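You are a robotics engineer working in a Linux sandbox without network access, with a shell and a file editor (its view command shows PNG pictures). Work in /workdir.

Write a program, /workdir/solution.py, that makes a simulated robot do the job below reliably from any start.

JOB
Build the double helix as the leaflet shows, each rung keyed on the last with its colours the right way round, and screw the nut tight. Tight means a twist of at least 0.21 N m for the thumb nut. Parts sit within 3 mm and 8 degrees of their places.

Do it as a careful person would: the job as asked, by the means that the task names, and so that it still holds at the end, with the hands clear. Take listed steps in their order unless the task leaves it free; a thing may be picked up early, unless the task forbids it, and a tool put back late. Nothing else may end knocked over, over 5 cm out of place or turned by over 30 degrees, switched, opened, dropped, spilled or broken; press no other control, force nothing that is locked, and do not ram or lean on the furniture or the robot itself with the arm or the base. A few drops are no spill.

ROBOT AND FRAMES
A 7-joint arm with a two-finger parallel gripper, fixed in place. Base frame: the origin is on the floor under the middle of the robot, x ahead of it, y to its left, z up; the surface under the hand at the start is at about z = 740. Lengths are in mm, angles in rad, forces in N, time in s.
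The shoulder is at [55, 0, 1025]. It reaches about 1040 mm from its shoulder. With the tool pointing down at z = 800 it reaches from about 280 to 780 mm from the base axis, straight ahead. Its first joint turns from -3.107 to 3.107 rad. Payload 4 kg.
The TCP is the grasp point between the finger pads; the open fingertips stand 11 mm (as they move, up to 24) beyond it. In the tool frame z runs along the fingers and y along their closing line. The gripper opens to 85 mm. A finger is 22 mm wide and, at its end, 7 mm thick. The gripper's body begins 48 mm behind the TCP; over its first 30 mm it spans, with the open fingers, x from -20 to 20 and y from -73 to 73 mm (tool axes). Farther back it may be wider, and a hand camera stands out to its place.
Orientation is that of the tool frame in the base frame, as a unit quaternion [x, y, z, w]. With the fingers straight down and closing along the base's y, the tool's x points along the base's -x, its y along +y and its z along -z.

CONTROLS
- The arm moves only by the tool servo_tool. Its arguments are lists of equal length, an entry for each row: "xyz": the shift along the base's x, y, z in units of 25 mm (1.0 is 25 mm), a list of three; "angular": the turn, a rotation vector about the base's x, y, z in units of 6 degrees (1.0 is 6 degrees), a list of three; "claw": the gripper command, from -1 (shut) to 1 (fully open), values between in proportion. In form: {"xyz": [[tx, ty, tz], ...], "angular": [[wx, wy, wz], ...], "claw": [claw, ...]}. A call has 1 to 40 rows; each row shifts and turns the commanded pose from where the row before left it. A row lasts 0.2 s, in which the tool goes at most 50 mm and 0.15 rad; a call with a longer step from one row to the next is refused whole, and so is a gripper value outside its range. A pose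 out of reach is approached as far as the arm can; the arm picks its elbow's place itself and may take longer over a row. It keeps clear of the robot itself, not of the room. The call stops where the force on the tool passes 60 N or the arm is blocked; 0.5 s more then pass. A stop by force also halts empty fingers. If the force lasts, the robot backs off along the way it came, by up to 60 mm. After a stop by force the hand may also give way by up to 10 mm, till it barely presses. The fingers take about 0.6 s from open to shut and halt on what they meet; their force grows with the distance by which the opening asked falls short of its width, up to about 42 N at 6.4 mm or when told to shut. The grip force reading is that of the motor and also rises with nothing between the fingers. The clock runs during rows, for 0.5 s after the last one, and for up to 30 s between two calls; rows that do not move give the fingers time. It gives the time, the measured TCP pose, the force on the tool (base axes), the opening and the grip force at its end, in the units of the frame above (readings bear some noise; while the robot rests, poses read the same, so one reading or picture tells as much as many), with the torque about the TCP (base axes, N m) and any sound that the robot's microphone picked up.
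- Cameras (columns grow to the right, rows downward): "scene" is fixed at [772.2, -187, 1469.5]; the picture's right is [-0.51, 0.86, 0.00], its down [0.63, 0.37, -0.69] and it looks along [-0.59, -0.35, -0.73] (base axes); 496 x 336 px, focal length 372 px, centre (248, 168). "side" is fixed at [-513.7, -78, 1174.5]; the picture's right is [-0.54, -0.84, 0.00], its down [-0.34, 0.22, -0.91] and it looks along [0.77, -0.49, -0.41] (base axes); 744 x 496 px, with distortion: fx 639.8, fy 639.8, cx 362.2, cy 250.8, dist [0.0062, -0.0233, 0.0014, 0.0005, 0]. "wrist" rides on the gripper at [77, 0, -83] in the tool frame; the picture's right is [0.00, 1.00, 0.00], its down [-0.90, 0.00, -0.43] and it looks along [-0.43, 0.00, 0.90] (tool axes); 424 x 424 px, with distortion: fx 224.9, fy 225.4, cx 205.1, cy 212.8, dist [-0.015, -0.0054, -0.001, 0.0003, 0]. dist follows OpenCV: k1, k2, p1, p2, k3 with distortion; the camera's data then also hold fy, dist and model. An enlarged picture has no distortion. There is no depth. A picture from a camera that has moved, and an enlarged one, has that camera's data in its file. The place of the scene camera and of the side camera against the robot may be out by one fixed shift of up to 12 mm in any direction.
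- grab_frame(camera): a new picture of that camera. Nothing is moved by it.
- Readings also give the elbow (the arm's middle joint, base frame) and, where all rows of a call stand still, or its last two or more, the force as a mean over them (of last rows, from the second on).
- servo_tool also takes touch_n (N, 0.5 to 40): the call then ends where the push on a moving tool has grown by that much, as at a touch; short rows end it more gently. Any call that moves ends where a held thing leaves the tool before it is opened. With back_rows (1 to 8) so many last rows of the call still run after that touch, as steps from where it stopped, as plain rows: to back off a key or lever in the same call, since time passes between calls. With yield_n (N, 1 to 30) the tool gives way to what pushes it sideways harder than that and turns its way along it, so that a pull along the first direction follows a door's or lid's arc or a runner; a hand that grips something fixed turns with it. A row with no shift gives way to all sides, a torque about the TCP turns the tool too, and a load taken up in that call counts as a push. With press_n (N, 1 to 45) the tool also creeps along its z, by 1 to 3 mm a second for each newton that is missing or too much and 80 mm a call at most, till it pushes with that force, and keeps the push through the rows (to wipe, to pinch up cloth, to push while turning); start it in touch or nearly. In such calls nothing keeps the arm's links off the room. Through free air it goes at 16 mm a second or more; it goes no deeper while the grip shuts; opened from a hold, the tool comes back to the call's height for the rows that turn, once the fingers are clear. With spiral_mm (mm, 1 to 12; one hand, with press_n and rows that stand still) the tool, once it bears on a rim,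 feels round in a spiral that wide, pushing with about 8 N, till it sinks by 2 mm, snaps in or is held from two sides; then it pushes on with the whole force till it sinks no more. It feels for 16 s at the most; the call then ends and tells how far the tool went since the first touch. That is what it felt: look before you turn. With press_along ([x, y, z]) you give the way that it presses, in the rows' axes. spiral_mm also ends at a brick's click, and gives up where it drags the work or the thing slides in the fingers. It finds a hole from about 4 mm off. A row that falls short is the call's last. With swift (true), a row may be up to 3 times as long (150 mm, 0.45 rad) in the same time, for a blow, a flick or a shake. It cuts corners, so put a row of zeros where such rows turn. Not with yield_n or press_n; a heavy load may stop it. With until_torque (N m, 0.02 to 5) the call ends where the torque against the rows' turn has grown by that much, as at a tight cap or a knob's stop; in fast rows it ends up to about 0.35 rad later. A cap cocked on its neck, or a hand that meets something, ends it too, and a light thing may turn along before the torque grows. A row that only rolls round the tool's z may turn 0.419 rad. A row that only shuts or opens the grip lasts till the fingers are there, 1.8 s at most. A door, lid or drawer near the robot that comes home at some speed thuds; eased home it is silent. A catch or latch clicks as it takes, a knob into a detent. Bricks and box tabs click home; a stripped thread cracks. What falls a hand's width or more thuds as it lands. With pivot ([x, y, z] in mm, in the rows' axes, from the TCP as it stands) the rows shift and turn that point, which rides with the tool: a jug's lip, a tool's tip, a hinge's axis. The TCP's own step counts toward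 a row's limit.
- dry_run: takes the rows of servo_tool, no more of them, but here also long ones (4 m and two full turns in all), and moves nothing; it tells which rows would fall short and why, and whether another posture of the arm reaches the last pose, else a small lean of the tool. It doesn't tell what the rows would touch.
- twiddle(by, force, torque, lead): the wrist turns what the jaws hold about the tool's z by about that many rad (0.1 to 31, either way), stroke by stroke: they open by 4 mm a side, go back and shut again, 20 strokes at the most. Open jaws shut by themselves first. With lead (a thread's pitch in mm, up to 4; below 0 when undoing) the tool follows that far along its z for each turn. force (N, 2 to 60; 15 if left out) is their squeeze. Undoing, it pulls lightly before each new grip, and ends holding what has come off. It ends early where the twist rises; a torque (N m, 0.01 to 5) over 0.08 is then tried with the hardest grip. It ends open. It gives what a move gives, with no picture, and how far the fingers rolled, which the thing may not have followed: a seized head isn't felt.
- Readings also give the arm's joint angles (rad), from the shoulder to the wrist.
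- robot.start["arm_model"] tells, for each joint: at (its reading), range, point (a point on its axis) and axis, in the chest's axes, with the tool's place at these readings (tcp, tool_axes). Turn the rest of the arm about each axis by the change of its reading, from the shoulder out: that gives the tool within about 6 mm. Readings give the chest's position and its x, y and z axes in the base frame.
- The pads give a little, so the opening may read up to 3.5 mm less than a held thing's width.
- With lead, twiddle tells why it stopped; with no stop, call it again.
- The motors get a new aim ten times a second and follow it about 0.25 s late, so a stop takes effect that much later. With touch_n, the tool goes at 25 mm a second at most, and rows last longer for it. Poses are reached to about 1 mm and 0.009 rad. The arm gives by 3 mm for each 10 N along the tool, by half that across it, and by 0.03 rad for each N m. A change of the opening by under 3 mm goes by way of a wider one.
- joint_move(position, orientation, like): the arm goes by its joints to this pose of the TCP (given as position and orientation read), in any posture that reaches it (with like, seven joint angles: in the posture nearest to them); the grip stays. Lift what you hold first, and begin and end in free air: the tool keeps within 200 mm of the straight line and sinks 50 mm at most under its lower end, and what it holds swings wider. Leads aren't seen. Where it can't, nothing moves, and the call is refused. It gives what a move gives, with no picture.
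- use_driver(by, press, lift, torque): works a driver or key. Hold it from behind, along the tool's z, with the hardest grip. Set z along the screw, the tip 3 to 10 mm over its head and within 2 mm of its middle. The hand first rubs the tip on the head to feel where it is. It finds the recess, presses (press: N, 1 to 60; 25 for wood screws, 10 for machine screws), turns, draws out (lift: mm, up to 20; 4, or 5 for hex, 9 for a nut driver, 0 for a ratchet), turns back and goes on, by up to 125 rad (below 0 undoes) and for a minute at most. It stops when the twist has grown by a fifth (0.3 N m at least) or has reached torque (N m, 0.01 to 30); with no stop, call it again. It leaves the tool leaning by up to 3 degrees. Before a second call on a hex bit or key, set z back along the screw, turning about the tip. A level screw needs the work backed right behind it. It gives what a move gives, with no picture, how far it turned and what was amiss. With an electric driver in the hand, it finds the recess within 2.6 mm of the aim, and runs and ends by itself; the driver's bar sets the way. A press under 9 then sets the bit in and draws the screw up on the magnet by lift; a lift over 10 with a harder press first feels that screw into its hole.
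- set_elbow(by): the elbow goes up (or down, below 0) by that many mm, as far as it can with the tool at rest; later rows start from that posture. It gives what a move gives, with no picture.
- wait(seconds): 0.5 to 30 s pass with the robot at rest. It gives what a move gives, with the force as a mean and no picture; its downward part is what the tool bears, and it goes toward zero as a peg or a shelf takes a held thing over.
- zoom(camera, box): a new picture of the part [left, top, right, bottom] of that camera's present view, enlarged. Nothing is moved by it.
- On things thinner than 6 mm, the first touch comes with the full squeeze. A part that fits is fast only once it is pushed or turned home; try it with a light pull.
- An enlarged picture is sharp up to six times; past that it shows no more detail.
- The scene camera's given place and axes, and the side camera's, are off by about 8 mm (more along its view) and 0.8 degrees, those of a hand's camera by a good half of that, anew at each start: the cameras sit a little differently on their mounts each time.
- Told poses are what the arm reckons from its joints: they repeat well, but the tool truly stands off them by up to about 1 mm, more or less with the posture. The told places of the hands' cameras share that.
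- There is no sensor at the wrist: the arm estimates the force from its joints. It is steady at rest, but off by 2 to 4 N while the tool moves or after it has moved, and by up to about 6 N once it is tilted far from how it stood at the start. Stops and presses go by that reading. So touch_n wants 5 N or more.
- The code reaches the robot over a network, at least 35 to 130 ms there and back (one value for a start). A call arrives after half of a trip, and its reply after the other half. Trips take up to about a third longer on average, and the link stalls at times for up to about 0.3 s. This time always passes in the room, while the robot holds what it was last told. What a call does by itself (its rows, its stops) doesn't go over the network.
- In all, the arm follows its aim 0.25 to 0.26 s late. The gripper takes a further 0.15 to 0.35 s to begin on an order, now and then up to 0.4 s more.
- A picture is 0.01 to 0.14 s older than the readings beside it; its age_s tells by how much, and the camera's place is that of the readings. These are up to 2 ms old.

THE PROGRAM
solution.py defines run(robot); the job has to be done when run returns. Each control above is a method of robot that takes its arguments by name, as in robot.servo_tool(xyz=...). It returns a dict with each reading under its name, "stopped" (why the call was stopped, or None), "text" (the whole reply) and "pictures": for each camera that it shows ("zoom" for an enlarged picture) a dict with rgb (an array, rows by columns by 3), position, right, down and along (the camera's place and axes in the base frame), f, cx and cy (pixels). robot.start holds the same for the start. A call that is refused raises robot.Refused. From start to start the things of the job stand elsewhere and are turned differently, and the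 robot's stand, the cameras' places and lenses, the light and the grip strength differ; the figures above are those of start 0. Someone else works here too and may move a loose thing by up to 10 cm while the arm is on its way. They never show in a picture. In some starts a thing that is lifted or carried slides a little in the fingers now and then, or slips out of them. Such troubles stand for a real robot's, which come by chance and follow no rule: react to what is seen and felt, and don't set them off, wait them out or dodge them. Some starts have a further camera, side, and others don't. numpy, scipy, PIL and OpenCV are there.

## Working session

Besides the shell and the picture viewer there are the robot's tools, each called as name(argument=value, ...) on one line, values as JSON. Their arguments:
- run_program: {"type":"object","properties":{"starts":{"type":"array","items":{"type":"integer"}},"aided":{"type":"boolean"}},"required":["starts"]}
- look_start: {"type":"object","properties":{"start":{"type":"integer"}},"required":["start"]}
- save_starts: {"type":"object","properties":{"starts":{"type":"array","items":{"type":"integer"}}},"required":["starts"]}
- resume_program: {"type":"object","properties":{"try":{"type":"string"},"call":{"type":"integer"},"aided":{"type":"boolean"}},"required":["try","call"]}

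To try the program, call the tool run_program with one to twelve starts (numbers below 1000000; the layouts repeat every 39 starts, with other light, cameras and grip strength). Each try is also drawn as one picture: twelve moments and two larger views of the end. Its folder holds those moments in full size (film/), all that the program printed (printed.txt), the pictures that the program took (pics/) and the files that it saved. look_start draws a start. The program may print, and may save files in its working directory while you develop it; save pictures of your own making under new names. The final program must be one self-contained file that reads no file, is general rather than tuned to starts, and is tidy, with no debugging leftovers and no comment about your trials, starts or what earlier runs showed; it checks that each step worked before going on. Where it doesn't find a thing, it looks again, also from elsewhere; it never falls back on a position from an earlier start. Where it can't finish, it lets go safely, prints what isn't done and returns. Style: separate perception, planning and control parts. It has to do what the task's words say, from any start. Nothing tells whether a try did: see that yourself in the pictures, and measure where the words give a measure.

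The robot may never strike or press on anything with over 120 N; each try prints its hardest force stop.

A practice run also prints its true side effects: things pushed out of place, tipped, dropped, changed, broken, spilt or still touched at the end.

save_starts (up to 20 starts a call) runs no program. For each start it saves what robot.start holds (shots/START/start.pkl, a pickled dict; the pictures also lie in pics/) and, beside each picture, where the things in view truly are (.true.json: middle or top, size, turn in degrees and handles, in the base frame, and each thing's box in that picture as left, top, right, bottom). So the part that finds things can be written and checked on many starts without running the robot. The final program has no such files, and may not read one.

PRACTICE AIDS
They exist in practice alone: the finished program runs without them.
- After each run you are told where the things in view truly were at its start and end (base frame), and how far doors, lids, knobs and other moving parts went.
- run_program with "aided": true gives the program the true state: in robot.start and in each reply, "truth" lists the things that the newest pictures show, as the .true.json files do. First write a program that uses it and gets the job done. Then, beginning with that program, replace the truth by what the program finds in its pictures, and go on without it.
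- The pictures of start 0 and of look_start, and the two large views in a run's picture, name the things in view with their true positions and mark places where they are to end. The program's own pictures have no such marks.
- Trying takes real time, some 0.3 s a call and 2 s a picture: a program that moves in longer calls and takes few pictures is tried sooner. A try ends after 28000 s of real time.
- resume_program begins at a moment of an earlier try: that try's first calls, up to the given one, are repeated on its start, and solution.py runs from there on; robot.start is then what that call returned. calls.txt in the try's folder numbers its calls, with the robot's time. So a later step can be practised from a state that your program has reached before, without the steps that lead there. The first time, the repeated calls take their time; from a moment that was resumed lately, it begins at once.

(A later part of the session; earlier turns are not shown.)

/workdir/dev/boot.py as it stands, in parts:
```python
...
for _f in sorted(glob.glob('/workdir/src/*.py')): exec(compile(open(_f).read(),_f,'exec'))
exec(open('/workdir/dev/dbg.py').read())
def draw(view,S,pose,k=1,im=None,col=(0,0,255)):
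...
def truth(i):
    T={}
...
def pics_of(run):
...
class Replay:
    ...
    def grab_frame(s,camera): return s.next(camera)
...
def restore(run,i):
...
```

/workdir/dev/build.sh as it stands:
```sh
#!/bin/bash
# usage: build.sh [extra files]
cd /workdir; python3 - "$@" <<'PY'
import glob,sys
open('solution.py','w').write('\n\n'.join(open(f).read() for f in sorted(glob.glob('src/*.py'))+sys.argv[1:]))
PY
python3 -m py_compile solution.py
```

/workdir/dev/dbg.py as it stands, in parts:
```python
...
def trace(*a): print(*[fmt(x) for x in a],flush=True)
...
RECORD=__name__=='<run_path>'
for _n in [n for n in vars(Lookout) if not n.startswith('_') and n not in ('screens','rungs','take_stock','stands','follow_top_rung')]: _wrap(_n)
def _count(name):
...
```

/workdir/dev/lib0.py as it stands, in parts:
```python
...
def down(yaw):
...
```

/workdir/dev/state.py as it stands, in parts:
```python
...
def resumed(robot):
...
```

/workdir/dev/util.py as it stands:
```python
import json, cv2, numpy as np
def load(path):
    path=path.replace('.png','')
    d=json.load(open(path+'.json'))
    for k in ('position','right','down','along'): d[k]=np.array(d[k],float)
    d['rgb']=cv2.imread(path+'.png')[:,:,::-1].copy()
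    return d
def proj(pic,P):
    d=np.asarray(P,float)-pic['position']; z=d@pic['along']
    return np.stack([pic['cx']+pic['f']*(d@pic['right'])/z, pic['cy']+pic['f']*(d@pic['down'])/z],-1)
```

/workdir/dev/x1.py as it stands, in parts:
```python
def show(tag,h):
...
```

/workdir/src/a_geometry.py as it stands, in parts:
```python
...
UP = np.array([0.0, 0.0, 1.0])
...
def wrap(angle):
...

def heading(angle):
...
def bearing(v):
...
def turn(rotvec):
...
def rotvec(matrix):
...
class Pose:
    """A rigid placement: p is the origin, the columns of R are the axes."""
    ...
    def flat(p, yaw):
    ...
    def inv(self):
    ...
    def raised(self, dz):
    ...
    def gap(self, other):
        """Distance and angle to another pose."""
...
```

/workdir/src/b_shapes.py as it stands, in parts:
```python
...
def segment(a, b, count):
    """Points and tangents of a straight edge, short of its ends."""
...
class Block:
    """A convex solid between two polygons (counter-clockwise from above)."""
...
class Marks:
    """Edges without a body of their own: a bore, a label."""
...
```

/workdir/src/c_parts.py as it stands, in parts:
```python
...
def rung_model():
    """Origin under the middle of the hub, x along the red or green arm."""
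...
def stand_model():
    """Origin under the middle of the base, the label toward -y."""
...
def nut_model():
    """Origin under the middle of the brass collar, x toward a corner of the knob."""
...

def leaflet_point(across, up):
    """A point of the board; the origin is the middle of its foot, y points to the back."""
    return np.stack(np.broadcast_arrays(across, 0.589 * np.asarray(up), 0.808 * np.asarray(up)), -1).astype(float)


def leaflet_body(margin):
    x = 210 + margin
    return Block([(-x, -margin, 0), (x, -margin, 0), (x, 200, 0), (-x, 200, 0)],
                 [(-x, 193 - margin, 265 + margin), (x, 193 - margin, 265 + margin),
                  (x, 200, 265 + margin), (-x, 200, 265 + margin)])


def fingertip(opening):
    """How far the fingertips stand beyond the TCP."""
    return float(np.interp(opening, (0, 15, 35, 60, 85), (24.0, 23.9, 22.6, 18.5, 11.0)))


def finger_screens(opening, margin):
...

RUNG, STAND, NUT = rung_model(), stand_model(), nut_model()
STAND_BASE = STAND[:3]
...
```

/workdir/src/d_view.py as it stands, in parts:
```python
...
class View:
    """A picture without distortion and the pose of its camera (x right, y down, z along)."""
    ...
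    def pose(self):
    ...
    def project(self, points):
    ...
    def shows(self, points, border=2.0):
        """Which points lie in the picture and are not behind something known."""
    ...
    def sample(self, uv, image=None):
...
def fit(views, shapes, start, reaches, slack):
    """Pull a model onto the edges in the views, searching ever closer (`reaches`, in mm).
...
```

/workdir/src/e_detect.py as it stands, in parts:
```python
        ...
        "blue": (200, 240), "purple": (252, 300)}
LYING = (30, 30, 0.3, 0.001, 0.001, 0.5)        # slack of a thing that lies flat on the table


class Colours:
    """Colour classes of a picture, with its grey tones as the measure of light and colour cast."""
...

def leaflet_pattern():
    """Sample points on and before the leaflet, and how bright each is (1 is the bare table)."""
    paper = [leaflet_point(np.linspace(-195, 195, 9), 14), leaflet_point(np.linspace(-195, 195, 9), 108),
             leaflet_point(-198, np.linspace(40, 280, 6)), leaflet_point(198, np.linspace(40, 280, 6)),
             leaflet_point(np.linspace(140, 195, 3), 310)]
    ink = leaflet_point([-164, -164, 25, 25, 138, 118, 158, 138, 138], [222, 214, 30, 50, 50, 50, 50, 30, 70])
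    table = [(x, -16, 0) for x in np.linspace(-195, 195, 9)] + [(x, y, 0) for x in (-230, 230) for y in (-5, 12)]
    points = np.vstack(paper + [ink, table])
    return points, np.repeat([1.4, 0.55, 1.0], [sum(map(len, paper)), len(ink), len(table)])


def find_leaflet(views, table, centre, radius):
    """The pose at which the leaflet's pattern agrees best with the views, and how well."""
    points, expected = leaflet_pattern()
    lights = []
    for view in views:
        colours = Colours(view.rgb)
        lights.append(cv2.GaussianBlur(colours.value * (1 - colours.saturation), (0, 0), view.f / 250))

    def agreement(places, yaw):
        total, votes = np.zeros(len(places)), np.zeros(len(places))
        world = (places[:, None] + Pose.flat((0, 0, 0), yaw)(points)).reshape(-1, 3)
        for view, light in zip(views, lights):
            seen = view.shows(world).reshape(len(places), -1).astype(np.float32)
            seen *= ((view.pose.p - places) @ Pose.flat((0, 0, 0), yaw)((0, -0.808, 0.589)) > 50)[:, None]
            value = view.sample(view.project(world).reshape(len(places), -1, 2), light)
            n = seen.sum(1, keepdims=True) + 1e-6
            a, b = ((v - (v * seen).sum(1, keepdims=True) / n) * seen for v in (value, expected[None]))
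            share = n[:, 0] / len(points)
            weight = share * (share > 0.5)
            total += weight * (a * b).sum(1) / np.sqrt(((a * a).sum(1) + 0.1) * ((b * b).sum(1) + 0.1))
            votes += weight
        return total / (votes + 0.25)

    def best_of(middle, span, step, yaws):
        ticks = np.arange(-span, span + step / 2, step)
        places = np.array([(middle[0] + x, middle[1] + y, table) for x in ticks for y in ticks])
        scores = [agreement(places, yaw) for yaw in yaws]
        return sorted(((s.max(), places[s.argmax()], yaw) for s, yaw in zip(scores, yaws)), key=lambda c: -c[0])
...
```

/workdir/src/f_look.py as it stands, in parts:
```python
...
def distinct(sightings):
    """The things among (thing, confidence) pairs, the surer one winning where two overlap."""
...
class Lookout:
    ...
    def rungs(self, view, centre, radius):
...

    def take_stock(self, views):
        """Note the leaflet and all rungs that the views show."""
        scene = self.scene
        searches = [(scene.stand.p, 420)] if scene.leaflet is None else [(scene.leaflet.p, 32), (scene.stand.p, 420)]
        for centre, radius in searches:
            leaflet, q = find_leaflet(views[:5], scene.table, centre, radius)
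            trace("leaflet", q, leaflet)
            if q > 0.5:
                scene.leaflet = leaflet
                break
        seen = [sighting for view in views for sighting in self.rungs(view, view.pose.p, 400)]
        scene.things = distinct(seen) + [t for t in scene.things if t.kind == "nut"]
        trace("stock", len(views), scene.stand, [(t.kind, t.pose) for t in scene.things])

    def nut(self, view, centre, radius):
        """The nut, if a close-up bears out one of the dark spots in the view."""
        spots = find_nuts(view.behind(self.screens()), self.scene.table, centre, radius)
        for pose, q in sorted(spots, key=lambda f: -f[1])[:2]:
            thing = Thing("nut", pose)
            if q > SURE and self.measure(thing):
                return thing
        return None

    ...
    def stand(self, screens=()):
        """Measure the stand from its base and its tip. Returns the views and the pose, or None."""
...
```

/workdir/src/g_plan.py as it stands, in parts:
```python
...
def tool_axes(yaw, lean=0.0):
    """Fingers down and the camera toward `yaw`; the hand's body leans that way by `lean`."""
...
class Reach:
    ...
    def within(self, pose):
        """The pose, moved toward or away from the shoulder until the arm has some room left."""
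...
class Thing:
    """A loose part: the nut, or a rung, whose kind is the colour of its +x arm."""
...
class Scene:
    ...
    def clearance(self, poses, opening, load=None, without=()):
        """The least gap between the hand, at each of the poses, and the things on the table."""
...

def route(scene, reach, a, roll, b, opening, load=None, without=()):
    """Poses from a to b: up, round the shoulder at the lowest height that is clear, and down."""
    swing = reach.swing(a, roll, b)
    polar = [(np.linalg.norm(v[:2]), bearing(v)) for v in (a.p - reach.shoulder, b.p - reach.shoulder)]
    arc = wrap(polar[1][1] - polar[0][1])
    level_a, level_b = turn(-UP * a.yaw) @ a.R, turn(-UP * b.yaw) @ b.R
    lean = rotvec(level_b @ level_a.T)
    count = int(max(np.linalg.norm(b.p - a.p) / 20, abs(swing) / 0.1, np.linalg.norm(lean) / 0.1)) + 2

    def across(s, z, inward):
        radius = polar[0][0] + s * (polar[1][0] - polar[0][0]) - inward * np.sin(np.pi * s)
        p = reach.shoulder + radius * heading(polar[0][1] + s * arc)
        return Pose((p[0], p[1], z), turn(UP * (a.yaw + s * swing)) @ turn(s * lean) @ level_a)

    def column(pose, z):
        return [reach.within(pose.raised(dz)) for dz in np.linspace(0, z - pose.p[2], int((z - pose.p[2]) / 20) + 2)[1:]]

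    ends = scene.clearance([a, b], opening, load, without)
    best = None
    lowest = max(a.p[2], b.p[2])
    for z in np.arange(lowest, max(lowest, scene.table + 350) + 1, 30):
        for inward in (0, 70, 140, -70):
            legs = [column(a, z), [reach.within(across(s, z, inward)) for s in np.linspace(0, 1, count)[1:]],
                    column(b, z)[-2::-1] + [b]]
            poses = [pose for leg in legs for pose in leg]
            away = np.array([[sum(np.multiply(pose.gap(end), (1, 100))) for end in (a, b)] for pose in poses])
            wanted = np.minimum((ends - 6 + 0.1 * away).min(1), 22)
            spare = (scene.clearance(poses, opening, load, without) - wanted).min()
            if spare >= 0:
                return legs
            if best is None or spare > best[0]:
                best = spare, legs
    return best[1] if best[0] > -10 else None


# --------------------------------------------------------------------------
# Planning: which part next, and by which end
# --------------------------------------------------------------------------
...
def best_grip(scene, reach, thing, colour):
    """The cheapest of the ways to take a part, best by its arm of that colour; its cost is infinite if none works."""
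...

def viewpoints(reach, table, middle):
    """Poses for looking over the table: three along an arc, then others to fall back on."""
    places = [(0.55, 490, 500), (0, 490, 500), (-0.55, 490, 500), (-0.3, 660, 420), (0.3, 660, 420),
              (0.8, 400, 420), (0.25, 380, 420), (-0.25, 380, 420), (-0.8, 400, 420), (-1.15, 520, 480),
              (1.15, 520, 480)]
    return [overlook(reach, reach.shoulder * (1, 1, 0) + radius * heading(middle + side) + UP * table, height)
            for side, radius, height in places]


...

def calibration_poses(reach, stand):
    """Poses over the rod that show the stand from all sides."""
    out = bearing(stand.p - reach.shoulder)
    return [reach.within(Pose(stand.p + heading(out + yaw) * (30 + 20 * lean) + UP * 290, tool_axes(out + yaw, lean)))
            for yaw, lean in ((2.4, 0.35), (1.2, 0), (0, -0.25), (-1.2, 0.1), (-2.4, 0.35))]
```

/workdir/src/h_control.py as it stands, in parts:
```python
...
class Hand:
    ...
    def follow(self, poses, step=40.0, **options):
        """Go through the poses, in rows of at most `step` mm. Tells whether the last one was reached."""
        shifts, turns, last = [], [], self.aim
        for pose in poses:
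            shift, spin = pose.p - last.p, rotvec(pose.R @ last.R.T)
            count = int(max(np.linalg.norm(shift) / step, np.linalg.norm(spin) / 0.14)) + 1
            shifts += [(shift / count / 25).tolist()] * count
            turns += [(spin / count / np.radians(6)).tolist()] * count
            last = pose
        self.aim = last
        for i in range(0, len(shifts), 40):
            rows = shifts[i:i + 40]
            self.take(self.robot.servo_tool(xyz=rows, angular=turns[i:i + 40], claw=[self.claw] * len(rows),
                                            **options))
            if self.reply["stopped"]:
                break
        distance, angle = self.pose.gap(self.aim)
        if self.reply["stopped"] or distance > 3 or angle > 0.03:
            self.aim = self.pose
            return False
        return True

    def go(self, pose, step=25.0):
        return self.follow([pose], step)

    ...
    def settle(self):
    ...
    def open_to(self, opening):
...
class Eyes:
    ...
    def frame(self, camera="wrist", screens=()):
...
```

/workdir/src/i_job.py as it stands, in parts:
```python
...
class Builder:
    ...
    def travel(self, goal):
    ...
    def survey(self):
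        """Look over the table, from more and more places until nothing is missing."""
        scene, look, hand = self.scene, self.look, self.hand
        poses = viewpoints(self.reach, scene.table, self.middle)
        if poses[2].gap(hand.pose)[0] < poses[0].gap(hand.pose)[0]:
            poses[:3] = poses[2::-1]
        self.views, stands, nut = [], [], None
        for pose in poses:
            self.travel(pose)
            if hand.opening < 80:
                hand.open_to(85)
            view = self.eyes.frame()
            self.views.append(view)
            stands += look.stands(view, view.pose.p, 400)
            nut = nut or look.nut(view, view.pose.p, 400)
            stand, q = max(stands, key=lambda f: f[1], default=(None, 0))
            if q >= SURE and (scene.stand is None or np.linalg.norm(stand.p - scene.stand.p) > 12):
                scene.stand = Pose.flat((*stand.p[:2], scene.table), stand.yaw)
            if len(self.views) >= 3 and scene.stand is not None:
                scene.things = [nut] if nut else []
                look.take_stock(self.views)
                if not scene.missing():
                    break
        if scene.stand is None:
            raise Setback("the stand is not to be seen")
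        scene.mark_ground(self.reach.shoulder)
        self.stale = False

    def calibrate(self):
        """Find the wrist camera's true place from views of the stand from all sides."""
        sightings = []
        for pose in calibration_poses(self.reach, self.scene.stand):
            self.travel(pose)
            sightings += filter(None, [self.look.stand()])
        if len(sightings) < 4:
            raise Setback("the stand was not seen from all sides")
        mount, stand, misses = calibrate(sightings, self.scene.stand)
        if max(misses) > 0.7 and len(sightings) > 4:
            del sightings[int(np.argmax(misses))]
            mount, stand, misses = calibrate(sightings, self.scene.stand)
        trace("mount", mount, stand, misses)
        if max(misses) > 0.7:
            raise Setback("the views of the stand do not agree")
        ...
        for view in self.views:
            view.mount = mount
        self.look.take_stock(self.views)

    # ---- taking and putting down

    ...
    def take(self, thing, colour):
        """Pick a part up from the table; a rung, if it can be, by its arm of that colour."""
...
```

```bash
cd /workdir; python3 - <<'E'
p='src/c_parts.py'; s=open(p).read()
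a=s.index('def leaflet_point('); b=s.index('def fingertip(')
s=s[:a]+'''def leaflet_point(across, up):
    """A point of the board; the origin is the middle of its foot, y points to the back."""
    return np.stack(np.broadcast_arrays(across, 0.5 * np.asarray(up), 0.866 * np.asarray(up)), -1).astype(float)


def leaflet_model():
    corners = leaflet_point([-210, 210, 210, -210], [0, 0, 302, 302])
    return [Marks(*[segment(corners[i - 1], corners[i], 24) for i in range(4)])]


def leaflet_body(margin):
    x, top = 210 + margin, 265 + margin
    return Block([(-x, -margin, 0), (x, -margin, 0), (x, 200, 0), (-x, 200, 0)],
                 [(-x, 153 - margin, top), (x, 153 - margin, top), (x, 200, top), (-x, 200, top)])


'''+s[b:]
s=s.replace("RUNG, STAND, NUT = rung_model(), stand_model(), nut_model()","RUNG, STAND, NUT, LEAFLET = rung_model(), stand_model(), nut_model(), leaflet_model()")
open(p,'w').write(s)

p='src/e_detect.py'; s=open(p).read()
a=s.index('def leaflet_pattern(')
s=s[:a]+'''def leaflet_pattern():
    """Sample points on and before the leaflet, and how bright each is (1 is the bare table)."""
    paper = [leaflet_point(np.linspace(-195, 195, 9), 13), leaflet_point(np.linspace(-195, 195, 9), 100),
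             leaflet_point(-198, np.linspace(37, 258, 6)), leaflet_point(198, np.linspace(37, 258, 6)),
             leaflet_point(np.linspace(140, 195, 3), 286)]
    ink = leaflet_point([-164, -164, 25, 25, 138, 118, 158, 138, 138], [204, 197, 28, 46, 46, 46, 46, 28, 64])
    table = [(x, -16, 0) for x in np.linspace(-195, 195, 9)] + [(x, y, 0) for x in (-230, 230) for y in (-5, 12)]
    points = np.vstack(paper + [ink, table])
    return points, np.repeat([1.4, 0.55, 1.0], [sum(map(len, paper)), len(ink), len(table)])


def find_leaflet(view, table, centre, radius):
    """(pose, confidence) of the leaflet: its pattern of light and dark finds it, its edges confirm it."""
    points, expected = leaflet_pattern()
    colours = Colours(view.rgb)
    light = cv2.GaussianBlur(colours.value * (1 - colours.saturation), (0, 0), view.f / 250)

    def agreement(places, yaw):
        turned = Pose.flat((0, 0, 0), yaw)
        world = places[:, None] + turned(points)
        seen = view.shows(world.reshape(-1, 3)).reshape(len(places), -1)
        seen &= ((view.pose.p - places) @ turned((0, -0.866, 0.5)) > 50)[:, None]
        n = seen.sum(1, keepdims=True) + 1e-6
        a, b = ((v - (v * seen).sum(1, keepdims=True) / n) * seen
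                for v in (view.sample(view.project(world), light), expected[None]))
        return (a * b).sum(1) / np.sqrt(((a * a).sum(1) + 0.5) * ((b * b).sum(1) + 0.5)) * (seen.mean(1) > 0.6)

    def best_of(middle, span, step, yaws):
        ticks = np.arange(-span, span + step / 2, step)
        places = np.array([(middle[0] + x, middle[1] + y, table) for x in ticks for y in ticks])
        scores = [agreement(places, yaw) for yaw in yaws]
        return sorted(((s.max(), places[s.argmax()], yaw) for s, yaw in zip(scores, yaws)), key=lambda c: -c[0])

    rough = best_of(centre, radius, 16, np.arange(0, 2 * np.pi, 0.09))[:6]
    fine = [best_of(p, 18, 6, yaw + np.arange(-0.09, 0.1, 0.03))[0] for _, p, yaw in rough]
    return max([fit([view], LEAFLET, Pose.flat(p, yaw), (20, 14, 9, 6, 4), LEANING) for score, p, yaw in fine
                if score > 0.5], key=lambda f: f[1], default=(None, 0.0))
'''
s=s.replace('''lies flat on the table
''','''lies flat on the table
LEANING = (30, 30, 4, 0.005, 0.005, 0.1)        # slack of the leaflet
''')
open(p,'w').write(s)
E
cd dev; cat > t4.py <<'E'
from boot import *
for i in range(20):
    st=pickle.load(open(f'/workdir/shots/{i}/start.pkl','rb')); T=truth(i)
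    sp=np.array([*[t for t in T if 'helix stand' in t['name']][0]['centre'][:2],740]); L=[t for t in T if 'leaflet' in t['name']]
    out=[]
    for cam in st['pictures']:
        v=View(st['pictures'][cam]); t=time.time(); p,q=find_leaflet(v,740,sp,450)
        out+=[cam,q,p]+[(p.inv()(l['centre']).round(),l['yaw']) for l in L if p is not None and q>.6]
    trace(i,*out)
for r in ('020_start15','020_start4','019_start2','020_start3','020_start5','019_start1'):
    look,_,_=restore(r,20); fs=[f for f in pics_of(r) if 'zoom' not in f]
    p,q=find_leaflet(View(load(fs[0])),740,look.scene.stand.p,450)
    vs=[View(load(f),look.eyes.mount) for f in fs[1:4]]
    trace(r,p,q,fit(vs,LEAFLET,p,(20,14,9,6,4),LEANING),[find_leaflet(v,740,look.scene.stand.p,450) for v in vs])
E
python3 t4.py
```

```text
0 scene 1.00 <112.9 -715.1 722.7|-0.1 0.1 165.7> [[ 18. 109. 151.] 166.00] wrist 0.33 <198.0 -462.5 740.2|0.0 0.0 -135.8> side 0.99 <92.5 -729.9 729.5|0.1 -0.3 165.5> [[  3.  90. 143.] 166.00]
1 scene 1.00 <106.2 -700.6 750.2|0.2 0.9 167.5> wrist 0.38 <230.8 -273.4 739.3|0.0 -0.0 112.9> side 1.00 <83.4 -701.6 733.8|-0.2 0.0 167.0>
2 scene 0.99 <92.8 -751.4 727.3|-0.2 -0.2 -175.0> wrist 0.30 <68.1 -361.0 739.3|-0.0 0.0 149.6> side 0.94 <116.3 -788.2 737.1|0.1 0.3 -173.6>
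3 scene 1.00 <186.8 -773.8 741.6|0.1 -0.2 171.2> wrist 0.18 <381.4 -711.1 740.0|-0.0 -0.0 128.4> side 1.00 <186.6 -783.2 731.7|-0.4 -0.1 171.4>
4 scene 1.00 <774.8 -404.0 733.9|-0.1 -0.0 -148.4> wrist 0.17 <474.9 -8.5 739.9|-0.0 0.0 -154.8> side 0.97 <787.6 -407.0 736.8|-0.0 0.0 -149.0>
5 scene 1.00 <549.3 -436.4 741.9|0.2 0.4 -143.9> [[ 18.  89. 131.] -145.00] wrist 0.91 <528.8 -441.6 745.2|-0.0 0.0 -144.4> [[ -1.  96. 128.] -145.00] side 1.00 <532.7 -446.7 741.5|0.1 -0.1 -145.0> [[ -2.  90. 131.] -145.00]
6 scene 1.00 <301.7 -683.8 744.6|-0.1 0.7 -165.5> wrist 0.29 <585.5 -447.8 737.1|0.1 -0.1 125.7> side 1.00 <299.6 -696.0 732.8|-0.1 -0.0 -164.8>
7 scene 0.93 <296.6 -705.8 743.6|-0.1 0.4 172.2> [[ -1.  96. 129.] 173.00] wrist 0.35 <188.7 -297.6 739.8|-0.1 0.1 120.9> side 1.00 <290.9 -709.8 739.5|-0.1 -0.2 173.1> [[ -4.  91. 134.] 173.00]
8 scene 1.00 <64.1 -780.5 739.6|0.1 0.4 -163.4> wrist 0.28 <-21.8 -551.3 741.5|-0.1 -0.0 -47.5> side 0.99 <70.3 -785.2 747.1|0.1 -0.3 -163.6>
9 scene 1.00 <579.0 -372.6 740.0|0.2 -0.4 -134.0> [[  2. 101. 133.] -135.00] wrist 0.93 <588.6 -376.1 740.2|-0.0 0.0 -135.4> [[  2.  91. 133.] -135.00] side 0.96 <574.4 -361.6 731.7|-0.3 -0.1 -133.9> [[  6. 111. 142.] -135.00]
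10 scene 0.99 <703.0 -426.4 732.4|-0.4 0.6 -143.4> wrist 0.39 <271.2 11.0 741.1|-0.1 -0.1 -59.4> side 0.88 <702.5 -476.2 736.6|0.2 -0.1 -144.0>
11 scene 1.00 <57.8 -815.5 723.4|0.3 -0.1 175.9> wrist 0.39 <215.9 -400.6 739.9|0.0 -0.0 171.7> side 1.00 <62.4 -789.0 731.9|-0.0 0.2 176.2>
12 scene 1.00 <302.2 -772.9 732.9|-0.1 -0.4 171.5> wrist 0.27 <267.1 -682.5 739.9|-0.0 -0.0 -90.7> side 0.99 <313.8 -781.1 740.5|-0.1 -0.4 170.7>
13 scene 1.00 <92.3 -749.5 734.4|0.2 -0.4 174.7> wrist 0.29 <-63.1 -551.7 740.0|0.0 0.1 91.6> side 1.00 <82.7 -736.0 741.1|-0.1 -0.3 173.2>
14 scene 1.00 <466.3 -552.2 737.8|0.1 0.4 -135.6> wrist 0.26 <409.3 -156.3 740.9|0.0 0.0 136.2> side 0.86 <445.1 -573.1 739.2|-0.2 -0.8 -137.0>
15 scene 1.00 <227.0 -826.2 745.7|0.2 -0.2 -179.2> wrist 0.41 <599.7 -313.7 740.2|-0.1 0.1 173.3> side 0.85 <230.3 -838.2 736.2|-0.3 0.7 -177.7>
16 scene 0.99 <265.8 -742.2 742.1|-0.0 -0.2 162.8> wrist 0.34 <-161.3 -581.8 739.9|-0.0 0.0 178.5> side 0.84 <242.2 -768.7 744.1|0.0 -0.8 161.8>
17 scene 1.00 <688.0 -395.4 742.1|0.3 0.1 -131.6> wrist 0.31 <261.7 14.3 741.8|-0.0 -0.0 -58.1> side 1.00 <697.6 -383.7 735.5|0.0 0.0 -132.2>
18 scene 1.00 <136.1 -707.2 740.6|-0.0 0.1 166.8> [[ 27.  99. 133.] 167.00] wrist 0.44 <418.2 -729.4 740.1|-0.0 -0.0 -26.1> side 0.90 <100.3 -705.2 737.3|0.1 -0.4 165.3> [[-10.  92. 136.] 167.00]
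19 scene 1.00 <274.7 -758.8 742.2|0.2 0.0 -171.8> wrist 0.33 <573.8 -358.8 738.9|-0.0 -0.0 175.0> side 0.99 <265.5 -770.8 737.7|-0.1 0.1 -170.8>
020_start15 <227.0 -826.2 745.8|0.2 -0.1 -179.2> 1.00 [<216.6 -820.1 750.7|0.2 -0.1 -179.1> 0.83] [[<15.7 -653.5 740.1|0.0 -0.0 10.1> 0.33] [<270.2 -359.0 739.6|0.0 -0.1 175.7> 0.31] [<118.7 -357.0 740.0|0.0 -0.1 176.3> 0.31]]
020_start4 <774.8 -403.9 733.9|-0.1 -0.0 -148.4> 1.00 [<774.3 -395.5 743.8|-0.1 -0.1 -149.1> 0.91] [[<716.8 -339.3 740.0|-0.0 -0.0 -114.6> 0.18] [<772.7 -398.5 740.1|-0.0 0.0 -149.0> 0.82] [<626.1 -540.5 740.1|-0.0 0.0 134.1> 0.38]]
019_start2 <92.8 -751.4 727.3|-0.2 -0.2 -175.0> 0.99 [<97.3 -760.7 732.2|-0.1 -0.3 -174.8> 0.96] [[<516.0 -346.8 738.9|-0.0 -0.1 171.5> 0.32] [<97.6 -764.6 739.7|-0.0 0.0 -174.7> 1.00] [<-225.0 -574.1 737.9|-0.0 0.3 -104.5> 0.55]]
020_start3 <186.9 -773.7 741.7|0.1 -0.2 171.2> 1.00 [<195.3 -778.0 746.4|0.0 -0.1 172.0> 1.00] [[<118.8 -640.8 740.0|-0.0 0.0 -129.7> 0.26] [<193.7 -781.1 740.1|-0.0 -0.0 172.0> 1.00] [<-122.3 -364.7 740.0|0.0 0.0 170.8> 0.37]]
020_start5 <549.4 -436.4 741.9|0.2 0.4 -143.9> 1.00 [<538.8 -434.9 741.7|-0.0 0.7 -144.5> 0.80] [[<530.5 -440.9 740.0|0.0 -0.0 -144.8> 1.00] [<530.0 -439.6 744.9|-0.0 -0.0 -144.8> 1.00] [<596.1 -205.8 740.1|-0.0 -0.0 -158.2> 0.27]]
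019_start1 <106.2 -700.6 750.2|0.2 1.0 167.5> 1.00 [<112.5 -700.5 748.0|0.3 0.8 167.6> 0.67] [[<-91.5 -352.6 741.1|-0.0 -0.1 162.9> 0.48] [<75.8 -693.5 745.7|-0.0 -0.0 167.2> 1.00] [<75.8 -695.2 740.1|0.0 -0.0 167.2> 0.97]]
```

```bash
cd /workdir; python3 - <<'E'
p='src/f_look.py'; s=open(p).read()
a=s.index('    def take_stock('); b=s.index('    def nut(self')
s=s[:a]+'''    def leaflet(self, views):
        """Note where the leaflet stands, from the first view that shows it well."""
        scene = self.scene
        searches = [(scene.stand.p, 450)] if scene.leaflet is None else [(scene.leaflet.p, 32), (scene.stand.p, 450)]
        for (centre, radius), view in itertools.product(searches, views):
            pose, q = find_leaflet(view, scene.table, centre, radius)
            trace("leaflet", q, pose)
            if q > 0.75:
                scene.leaflet = Pose.flat((*pose.p[:2], scene.table), pose.yaw)
                return True
        return False

    def take_stock(self, views):
        """Note all rungs that the views show."""
        scene = self.scene
        seen = [sighting for view in views for sighting in self.rungs(view, view.pose.p, 400)]
        scene.things = distinct(seen) + [t for t in scene.things if t.kind == "nut"]
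        trace("stock", len(views), scene.stand, [(t.kind, t.pose) for t in scene.things])

'''+s[b:]
open(p,'w').write(s)

p='src/g_plan.py'; s=open(p).read()
a=s.index('def route('); b=s.index('# ----',a)
s=s[:a]+'''def route(scene, reach, a, roll, b, opening, load=None, without=()):
    """Legs of poses from a to b: up, round the shoulder as low as is clear, and down. None if there is no way."""
    swing = reach.swing(a, roll, b)
    polar = [(np.linalg.norm(v[:2]), bearing(v)) for v in (a.p - reach.shoulder, b.p - reach.shoulder)]
    arc = wrap(polar[1][1] - polar[0][1])
    level_a, level_b = turn(-UP * a.yaw) @ a.R, turn(-UP * b.yaw) @ b.R
    lean = rotvec(level_b @ level_a.T)
    count = int(max(np.linalg.norm(b.p - a.p) / 20, abs(swing) / 0.1, np.linalg.norm(lean) / 0.1)) + 2

    def across(s, floor, inward):
        radius = polar[0][0] + s * (polar[1][0] - polar[0][0]) - inward * np.sin(np.pi * s)
        p = reach.shoulder + radius * heading(polar[0][1] + s * arc)
        climb = min(1.4 * s, 1) if b.p[2] > a.p[2] else max(1.4 * s - 0.4, 0)
        p[2] = max(floor, a.p[2] + climb * (b.p[2] - a.p[2]))
        return reach.within(Pose(p, turn(UP * (a.yaw + s * swing)) @ turn(s * lean) @ level_a))

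    def column(pose, floor):
        rise = floor - pose.p[2]
        return [reach.within(pose.raised(dz)) for dz in np.linspace(0, rise, int(rise / 20) + 2)[1:]] if rise > 0 else []

    ends = scene.clearance([a, b], opening, load, without)
    lowest, best = min(a.p[2], b.p[2]), (-10, None)
    for floor in np.arange(lowest, max(lowest, scene.table + 350) + 1, 30):
        for inward in (0, 70, 140, -70):
            legs = [column(a, floor), [across(s, floor, inward) for s in np.linspace(0, 1, count)[1:]],
                    column(b, floor)[-2::-1] + [b]]
            poses = [pose for leg in legs for pose in leg]
            away = np.array([[sum(np.multiply(pose.gap(end), (1, 100))) for end in (a, b)] for pose in poses])
            wanted = np.minimum((ends - 6 + 0.1 * away).min(1), 22)
            spare = (scene.clearance(poses, opening, load, without) - wanted).min()
            if spare >= 0:
                return legs
            best = max(best, (spare, legs), key=lambda way: way[0])
    return best[1]


'''+s[b:]
a=s.index('def viewpoints('); b=s.index('def calibration_poses(')
s=s[:a]+'''def viewpoints(reach, table, middle, side):
    """Poses for looking over the table: four along an arc, from that side on, then others to fall back on."""
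    places = [(0.55, 490, 500, 0), (0, 430, 500, 0.4), (0, 490, 500, 0), (-0.55, 490, 500, 0),
              (-0.3, 660, 420, 0), (0.3, 660, 420, 0), (0.8, 400, 420, 0), (0.25, 380, 420, 0),
              (-0.25, 380, 420, 0), (-0.8, 400, 420, 0), (-1.15, 520, 480, 0), (1.15, 520, 480, 0)]
    return [overlook(reach, reach.shoulder * (1, 1, 0) + radius * heading(middle + side * angle) + UP * table, *how)
            for angle, radius, *how in places]


def overlook(reach, point, height, outward=0.0):
    """A pose with the camera at that height over a point of the table, looking down or by that angle outward."""
    axes = tool_axes(bearing(point - reach.shoulder), -0.35 - outward)
    return reach.within(Pose(point + UP * height - axes @ (77, 0, -83), axes))


'''+s[b:]
open(p,'w').write(s)

p='src/h_control.py'; s=open(p).read()
a=s.index('        shifts, turns, last = [], [], self.aim'); b=s.index('    def go(self')
s=s[:a]+'''        rows, last = [], self.aim
        for pose in poses:
            shift, spin = pose.p - last.p, rotvec(pose.R @ last.R.T)
            count = int(max(np.linalg.norm(shift) / step, np.linalg.norm(spin) / 0.14)) + 1
            rows += [(shift / count, spin / count)] * count
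            last = pose
        for i in range(0, len(rows), 40):
            shifts, spins = (np.array(column) for column in zip(*rows[i:i + 40]))
            for shift, spin in zip(shifts, spins):
                self.aim = Pose(self.aim.p + shift, turn(spin) @ self.aim.R)
            self.take(self.robot.servo_tool(xyz=(shifts / 25).tolist(), angular=(spins / np.radians(6)).tolist(),
                                            claw=[self.claw] * len(shifts), **options))
            if self.reply["stopped"] or "out of reach" in self.reply["text"] or self.pose.gap(self.aim)[0] > 6:
                self.aim = self.pose
                return False
        return True

'''+s[b:]
open(p,'w').write(s)

p='src/i_job.py'; s=open(p).read()
s=s.replace('''        poses = viewpoints(self.reach, scene.table, self.middle)
        if poses[2].gap(hand.pose)[0] < poses[0].gap(hand.pose)[0]:
            poses[:3] = poses[2::-1]
        self.views, stands, nut = [], [], None
        for pose in poses:
''','''        side = 1 if wrap(bearing(hand.pose.p - self.reach.shoulder) - self.middle) > 0 else -1
        self.views, stands, nut = [], [], None
        for pose in viewpoints(self.reach, scene.table, self.middle, side):
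''')
s=s.replace('''            if len(self.views) >= 3 and scene.stand is not None:
                scene.things''','''            if len(self.views) >= 4 and scene.stand is not None:
                if len(self.views) == 4 or scene.leaflet is None:
                    look.leaflet([*self.views[1:], self.eyes.frame("scene")])
                scene.things''')
s=s.replace('''        self.look.take_stock(self.views)

    # ---- taking''','''        self.look.leaflet(self.views[1:])
        self.look.take_stock(self.views)

    # ---- taking''')
open(p,'w').write(s)
p='dev/dbg.py'; s=open(p).read()
s=s.replace("'follow_top_rung')","'follow_top_rung','leaflet')")
open(p,'w').write(s)
E
grep -n "^level 0" -B3 -A3 runs/020_start5/printed.txt | cut -c1-150; awk '$2>80 && $2<100' runs/020_start5/calls.txt
```

```text
17-mount <1.6 -3.4 1.6|-0.4 -0.0 0.1> <440.5 -276.0 739.7|0.0 0.0 -117.8> [0.28 0.32 0.27 0.41 0.36]
18-leaflet 0.75 <524.9 -433.1 739.7|0.0 0.0 -144.3>
19-stock 3 <440.5 -276.0 739.7|0.0 0.0 -117.8> [[green <520.3 59.7 739.6|0.0 0.0 125.1>] [red <308.2 -477.2 739.6|0.0 0.0 -34.3>] [red <564.7 -216.0 7
20:level 0 red <328.9 -100.2 739.6|0.0 0.0 -70.4>
21-travel True t94 <339.8 -132.0 823.2|-0.2 20.0 -70.8> e[-0.2 -0.6 -0.1] F[-0.7, 0.5, 0.1] o30.4 j[-0.6  0.6  0.   2.  -0.3  0.9 -0.4]   [401.14 0.87
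22-#8 neighbours #9 measure measure red 0.92 <0.3 0.1 0.2|0.0 0.0 0.0>
23-shut t99 <340.0 -132.1 768.8|-0.2 19.8 -71.2> e[-0.2  0.  -0.1] F[-0.1, 1.0, 1.4] o14.0 j[-0.6  0.7  0.   2.1 -0.3  0.7 -0.3]  
33 80.7 s wait
34 80.8 s grab_frame
35 81.0 s zoom
36 81.2 s zoom
37 85.7 s servo_tool
38 92.9 s servo_tool
39 94.1 s wait
40 94.2 s grab_frame
41 94.4 s zoom
42 95.5 s servo_tool
43 96.3 s servo_tool
44 97.8 s servo_tool
45 99.2 s servo_tool
```

```bash
cd /workdir; python3 dev/mkresume.py 020_start5 8; cat > dev/x4.py <<'E'
def run(robot):
    b=resumed(robot); hand=b.hand; sc=b.scene; rng=np.random.default_rng(1)
    def truth():
        hand.open_to(85)
        b.travel(overlook(b.reach,b.reach.shoulder*(1,1,0)+490*heading(b.middle)+UP*740,520))
        T=robot.grab_frame(camera='wrist')['truth']; T=T['things'] if isinstance(T,dict) else T
        return [t for t in T if 'rung' in t['name'] or 'thumb' in t['name']]
    T=truth()
    for k in range(22):
        flat=[t for t in T if t.get('tilt',0)<3 and t['foot_top_z'][0]<742]
        sc.things=[Thing('nut' if 'nut' in t['name'] else t['name'].split()[0],Pose.flat((*t['centre'][:2],sc.table),np.radians(t['yaw']))) for t in T]
        opts=[(th,kind) for th,t in zip(sc.things,T) if t in flat for kind in th.ends if best_grip(sc,b.reach,th,kind)[0]<3]
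        if not opts: break
        th,kind=opts[rng.integers(len(opts))]
        mode=k%4
        try:
            b.take(th,kind)
            p=[th.pose.p+UP*200, (th.pose.p+sc.stand.p)/2+UP*260, sc.stand.p+50*heading(rng.uniform(0,6))+UP*260, sc.stand.p+8*heading(rng.uniform(0,6))+UP*250][mode]
            b.travel(b.reach.within(Pose.flat(p,b.middle+rng.uniform(-1,1))@b.load.inv()) if kind!='nut' else Pose(p+UP*25,tool_axes(b.middle)))
        except Setback as e: print(e)
        b.held=None; old=T; hand.open_to(30 if kind!='nut' else 48); hand.settle(); T=truth()
        print('DROP',mode,kind,(p-sc.stand.p).round(),[(t['name'][:3],(np.array(t['centre'])-sc.stand.p).round(),t['yaw'],t.get('tilt'),t['foot_top_z']) for t in T if t not in old],len(T))
E
dev/build.sh dev/dbg.py dev/state.py dev/x4.py
```

```text
(no output)
```

resume_program(try="020_start5", call=37, aided=true)

```text
start 5: the program ran to its end; ended at 458 s after 235 calls; force stops 0; side effects: none; picture: runs/021_start5/film.png
truly, at the start (base frame, mm): helix stand middle [441.0, -276.0, 847.0], turned -118.0 degrees; red and yellow rung middle [330.0, -101.0, 752.0], turned -71.0 degrees; green and blue rung middle [120.0, -368.0, 753.0], turned 152.0 degrees; red and yellow rung middle [342.0, -376.0, 753.0], turned -46.0 degrees; green and blue rung middle [521.0, 59.0, 753.0], turned 125.0 degrees; green and blue rung middle [233.0, -224.0, 753.0], turned -41.0 degrees; red and yellow rung middle [565.0, -216.0, 753.0], turned 132.0 degrees; green and blue rung middle [183.0, -287.0, 753.0], turned 144.0 degrees; red and yellow rung middle [308.0, -478.0, 753.0], turned -35.0 degrees; red and yellow rung middle [646.0, -158.0, 753.0], turned -43.0 degrees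; green and blue rung middle [420.0, -49.0, 753.0], turned -39.0 degrees; thumb nut middle [655.0, -5.0, 749.0], turned 130.0 degrees; helix leaflet middle [586.0, -519.0, 873.0], turned -145.0 degrees
truly, at the end (base frame, mm): helix stand middle [441.0, -276.0, 847.0], turned -118.0 degrees; red and yellow rung middle [398.0, -61.0, 753.0], turned -33.0 degrees; green and blue rung middle [411.0, -302.0, 765.0], turned -91.0 degrees; red and yellow rung middle [337.0, -411.0, 753.0], turned 119.0 degrees; green and blue rung middle [423.0, -185.0, 757.0], turned 59.0 degrees; green and blue rung middle [343.0, -383.0, 755.0], turned 128.0 degrees; red and yellow rung middle [592.0, -170.0, 755.0], turned 109.0 degrees; green and blue rung middle [494.0, -149.0, 755.0], turned 130.0 degrees; red and yellow rung middle [323.0, -482.0, 753.0], turned -166.0 degrees; red and yellow rung middle [646.0, -158.0, 753.0], turned -44.0 degrees; green and blue rung middle [423.0, -47.0, 753.0], turned -45.0 degrees; thumb nut middle [490.0, -264.0, 765.0], turned 99.0 degrees; helix leaflet middle [586.0, -519.0, 873.0], turned -145.0 degrees
86.02 1.66 0.99 0.32]
!! t391 <341.3 -294.7 1027.5|0.9 19.8 -23.0> e[-0.4 -0.1 -0.6] F[-1.4, -0.1, -1.0] o29.9 j[-0.9  0.5 -0.3  1.3  0.2  1.7  0.2]  ['heard: thud']
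travel True t398 <420.8 -261.6 1154.3|-0.0 -20.1 -35.8> e[-0.3  0.3 -1.3] F[-0.5, -1.2, -1.8] o85.1 j[-0.9  0.1 -0.3  1.5  0.   1.2 -0. ]   [541.51 1.23 0.94 -0.00]
DROP 1 blue [-129.   -5.  260.] [('gre', array([ -99., -108.,   15.]), 128.0, 86, [724.0, 785.0]), ('gre', array([-125.,   20.,   13.]), -164.0, 0, [740.0, 765.0]), ('red', array([-118., -206.,   13.]), -166.0, 4, [737.0, 769.0])] 11
travel True t407 <654.9 -5.0 818.7|-0.1 -0.1 -5.2> e[-0.1  0.  -1.8] F[-1.0, -2.1, -0.2] o48.3 j[-0.2  0.9 -0.4  1.2  0.4  1.1 -0.3]   [604.23 1.03 0.86 -0.08]
#30 neighbours #31 measure measure nut 0.98 <-0.3 0.4 0.2|0.0 -0.0 0.3>
shut t413 <655.1 -5.7 766.1|-0.1 -0.0 -4.8> e[ 0.2 -0.2  0.4] F[-1.2, 0.3, 0.1] o32.0 j[-0.2  1.  -0.4  1.2  0.4  1.  -0.3]  
#32 held held 0.99 <-0.1 -0.5 26.4|0.2 -0.0 -135.1>
travel True t421 <489.4 -264.4 1024.4|-0.1 -0.0 -35.6> e[ 0.3 -0.2 -0.3] F[0.9, 1.2, -1.5] o32.0 j[-0.7  0.5 -0.3  1.3  0.2  1.4 -0.2]   [591.31 1.37 0.98 -0.08]
!! t422 <489.4 -264.4 1024.4|-0.1 -0.0 -35.6> e[ 0.3 -0.2 -0.3] F[0.7, 0.8, -1.2] o48.1 j[-0.7  0.5 -0.3  1.3  0.2  1.4 -0.2]  ['heard: thud']
travel True t429 <420.5 -262.3 1155.0|-0.3 -20.1 -35.6> e[-0.6 -0.4 -0.6] F[-0.6, -1.1, -2.2] o84.9 j[-0.9  0.1 -0.3  1.5  0.   1.2 -0. ]   [541.51 1.23 0.94 -0.00]
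DROP 2 nut [ 49.  12. 260.] [('thu', array([49., 12., 25.]), 99.0, 0, [756.0, 775.0])] 11
travel True t437 <347.6 -247.3 823.2|-0.1 19.9 16.3> e[-0.2 -0.4 -0.2] F[-1.1, -0.5, 0.9] o30.4 j[-0.7  0.7 -0.3  1.8  0.5  1.   0.4]   [455.13 0.94 0.77 0.57]
#33 neighbours #34 measure measure green 0.95 <-0.4 -0.0 0.3|-0.1 -0.0 -0.0>
shut t442 <347.4 -247.2 769.1|0.1 19.9 15.8> e[-0.3 -0.5  0.3] F[-1.1, -0.2, 1.2] o14.0 j[-0.7  0.8 -0.3  1.9  0.5  0.9  0.3]  
#35 held held 0.87 <-21.0 -0.1 39.0|-0.4 19.7 0.1>
travel True t449 <478.3 -284.9 1019.0|0.6 19.5 -19.2> e[-0.6 -0.4 -0.3] F[-0.7, 0.9, 0.2] o14.0 j[-0.6  0.8 -0.2  0.8  0.2  1.9  0.2]   [672.33 1.86 0.96 0.22]
travel True t458 <420.9 -262.3 1155.9|-0.2 -20.2 -35.6> e[-0.2 -0.4  0.3] F[-1.4, -0.6, -0.9] o85.1 j[-0.8  0.1 -0.2  1.5  0.   1.2 -0. ]   [541.51 1.23 0.94 -0.00]
DROP 3 blue [  7.   3. 250.] [('gre', array([-18.,  91.,  17.]), 59.0, 25, [728.0, 786.0]), ('gre', array([ -98., -107.,   15.]), 128.0, 86, [724.0, 785.0]), ('gre', array([ 53., 127.,  15.]), 130.0, 86, [724.0, 785.0])] 11
```

```bash
cd /workdir; grep -h "DROP\|??\|Error" runs/021*/printed.txt | cut -c1-300
```

```text
DROP 0 red [124.  60. 200.] [('red', array([151., 106.,  15.]), 109.0, 86, [724.0, 785.0]), ('red', array([205., 118.,  13.]), -44.0, 0, [740.0, 765.0])] 11
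DROP 1 green [-104.   26.  260.] [('gre', array([-100.,   23.,   17.]), 18.0, 25, [728.0, 786.0])] 11
DROP 2 red [-49.  -8. 260.] [('red', array([-122.,  -68.,   13.]), 102.0, 0, [740.0, 765.0]), ('gre', array([-104.,   25.,   17.]), 17.0, 24, [728.0, 786.0])] 11
DROP 3 blue [ -3.   7. 250.] [('gre', array([-17.,  89.,  17.]), 59.0, 21, [729.0, 785.0]), ('gre', array([-115.,   28.,   13.]), 30.0, 0, [740.0, 765.0])] 11
DROP 0 red [-111.  175.  200.] [('red', array([-43., 215.,  13.]), -33.0, 2, [738.0, 768.0]), ('gre', array([-18., 229.,  13.]), -45.0, 0, [740.0, 765.0])] 11
DROP 1 yellow [-61. -34. 260.] [('red', array([ -96., -104.,   13.]), -179.0, 0, [740.0, 765.0])] 11
DROP 2 blue [-49.  11. 260.] [('gre', array([-30., -26.,  25.]), -91.0, 169, [743.0, 787.0])] 11
DROP 3 blue [ -8.  -1. 250.] [('red', array([-103., -135.,   13.]), 117.0, 0, [740.0, 765.0]), ('gre', array([-91., -67.,  13.]), 97.0, 0, [740.0, 765.0])] 11
DROP 0 yellow [-133. -202.  200.] [('red', array([-104., -135.,   13.]), 119.0, 0, [740.0, 765.0]), ('red', array([-118., -206.,   13.]), -165.0, 4, [737.0, 770.0])] 11
DROP 1 blue [-129.   -5.  260.] [('gre', array([ -99., -108.,   15.]), 128.0, 86, [724.0, 785.0]), ('gre', array([-125.,   20.,   13.]), -164.0, 0, [740.0, 765.0]), ('red', array([-118., -206.,   13.]), -166.0, 4, [737.0, 769.0])] 11
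DROP 2 nut [ 49.  12. 260.] [('thu', array([49., 12., 25.]), 99.0, 0, [756.0, 775.0])] 11
DROP 3 blue [  7.   3. 250.] [('gre', array([-18.,  91.,  17.]), 59.0, 25, [728.0, 786.0]), ('gre', array([ -98., -107.,   15.]), 128.0, 86, [724.0, 785.0]), ('gre', array([ 53., 127.,  15.]), 130.0, 86, [724.0, 785.0])] 11
```

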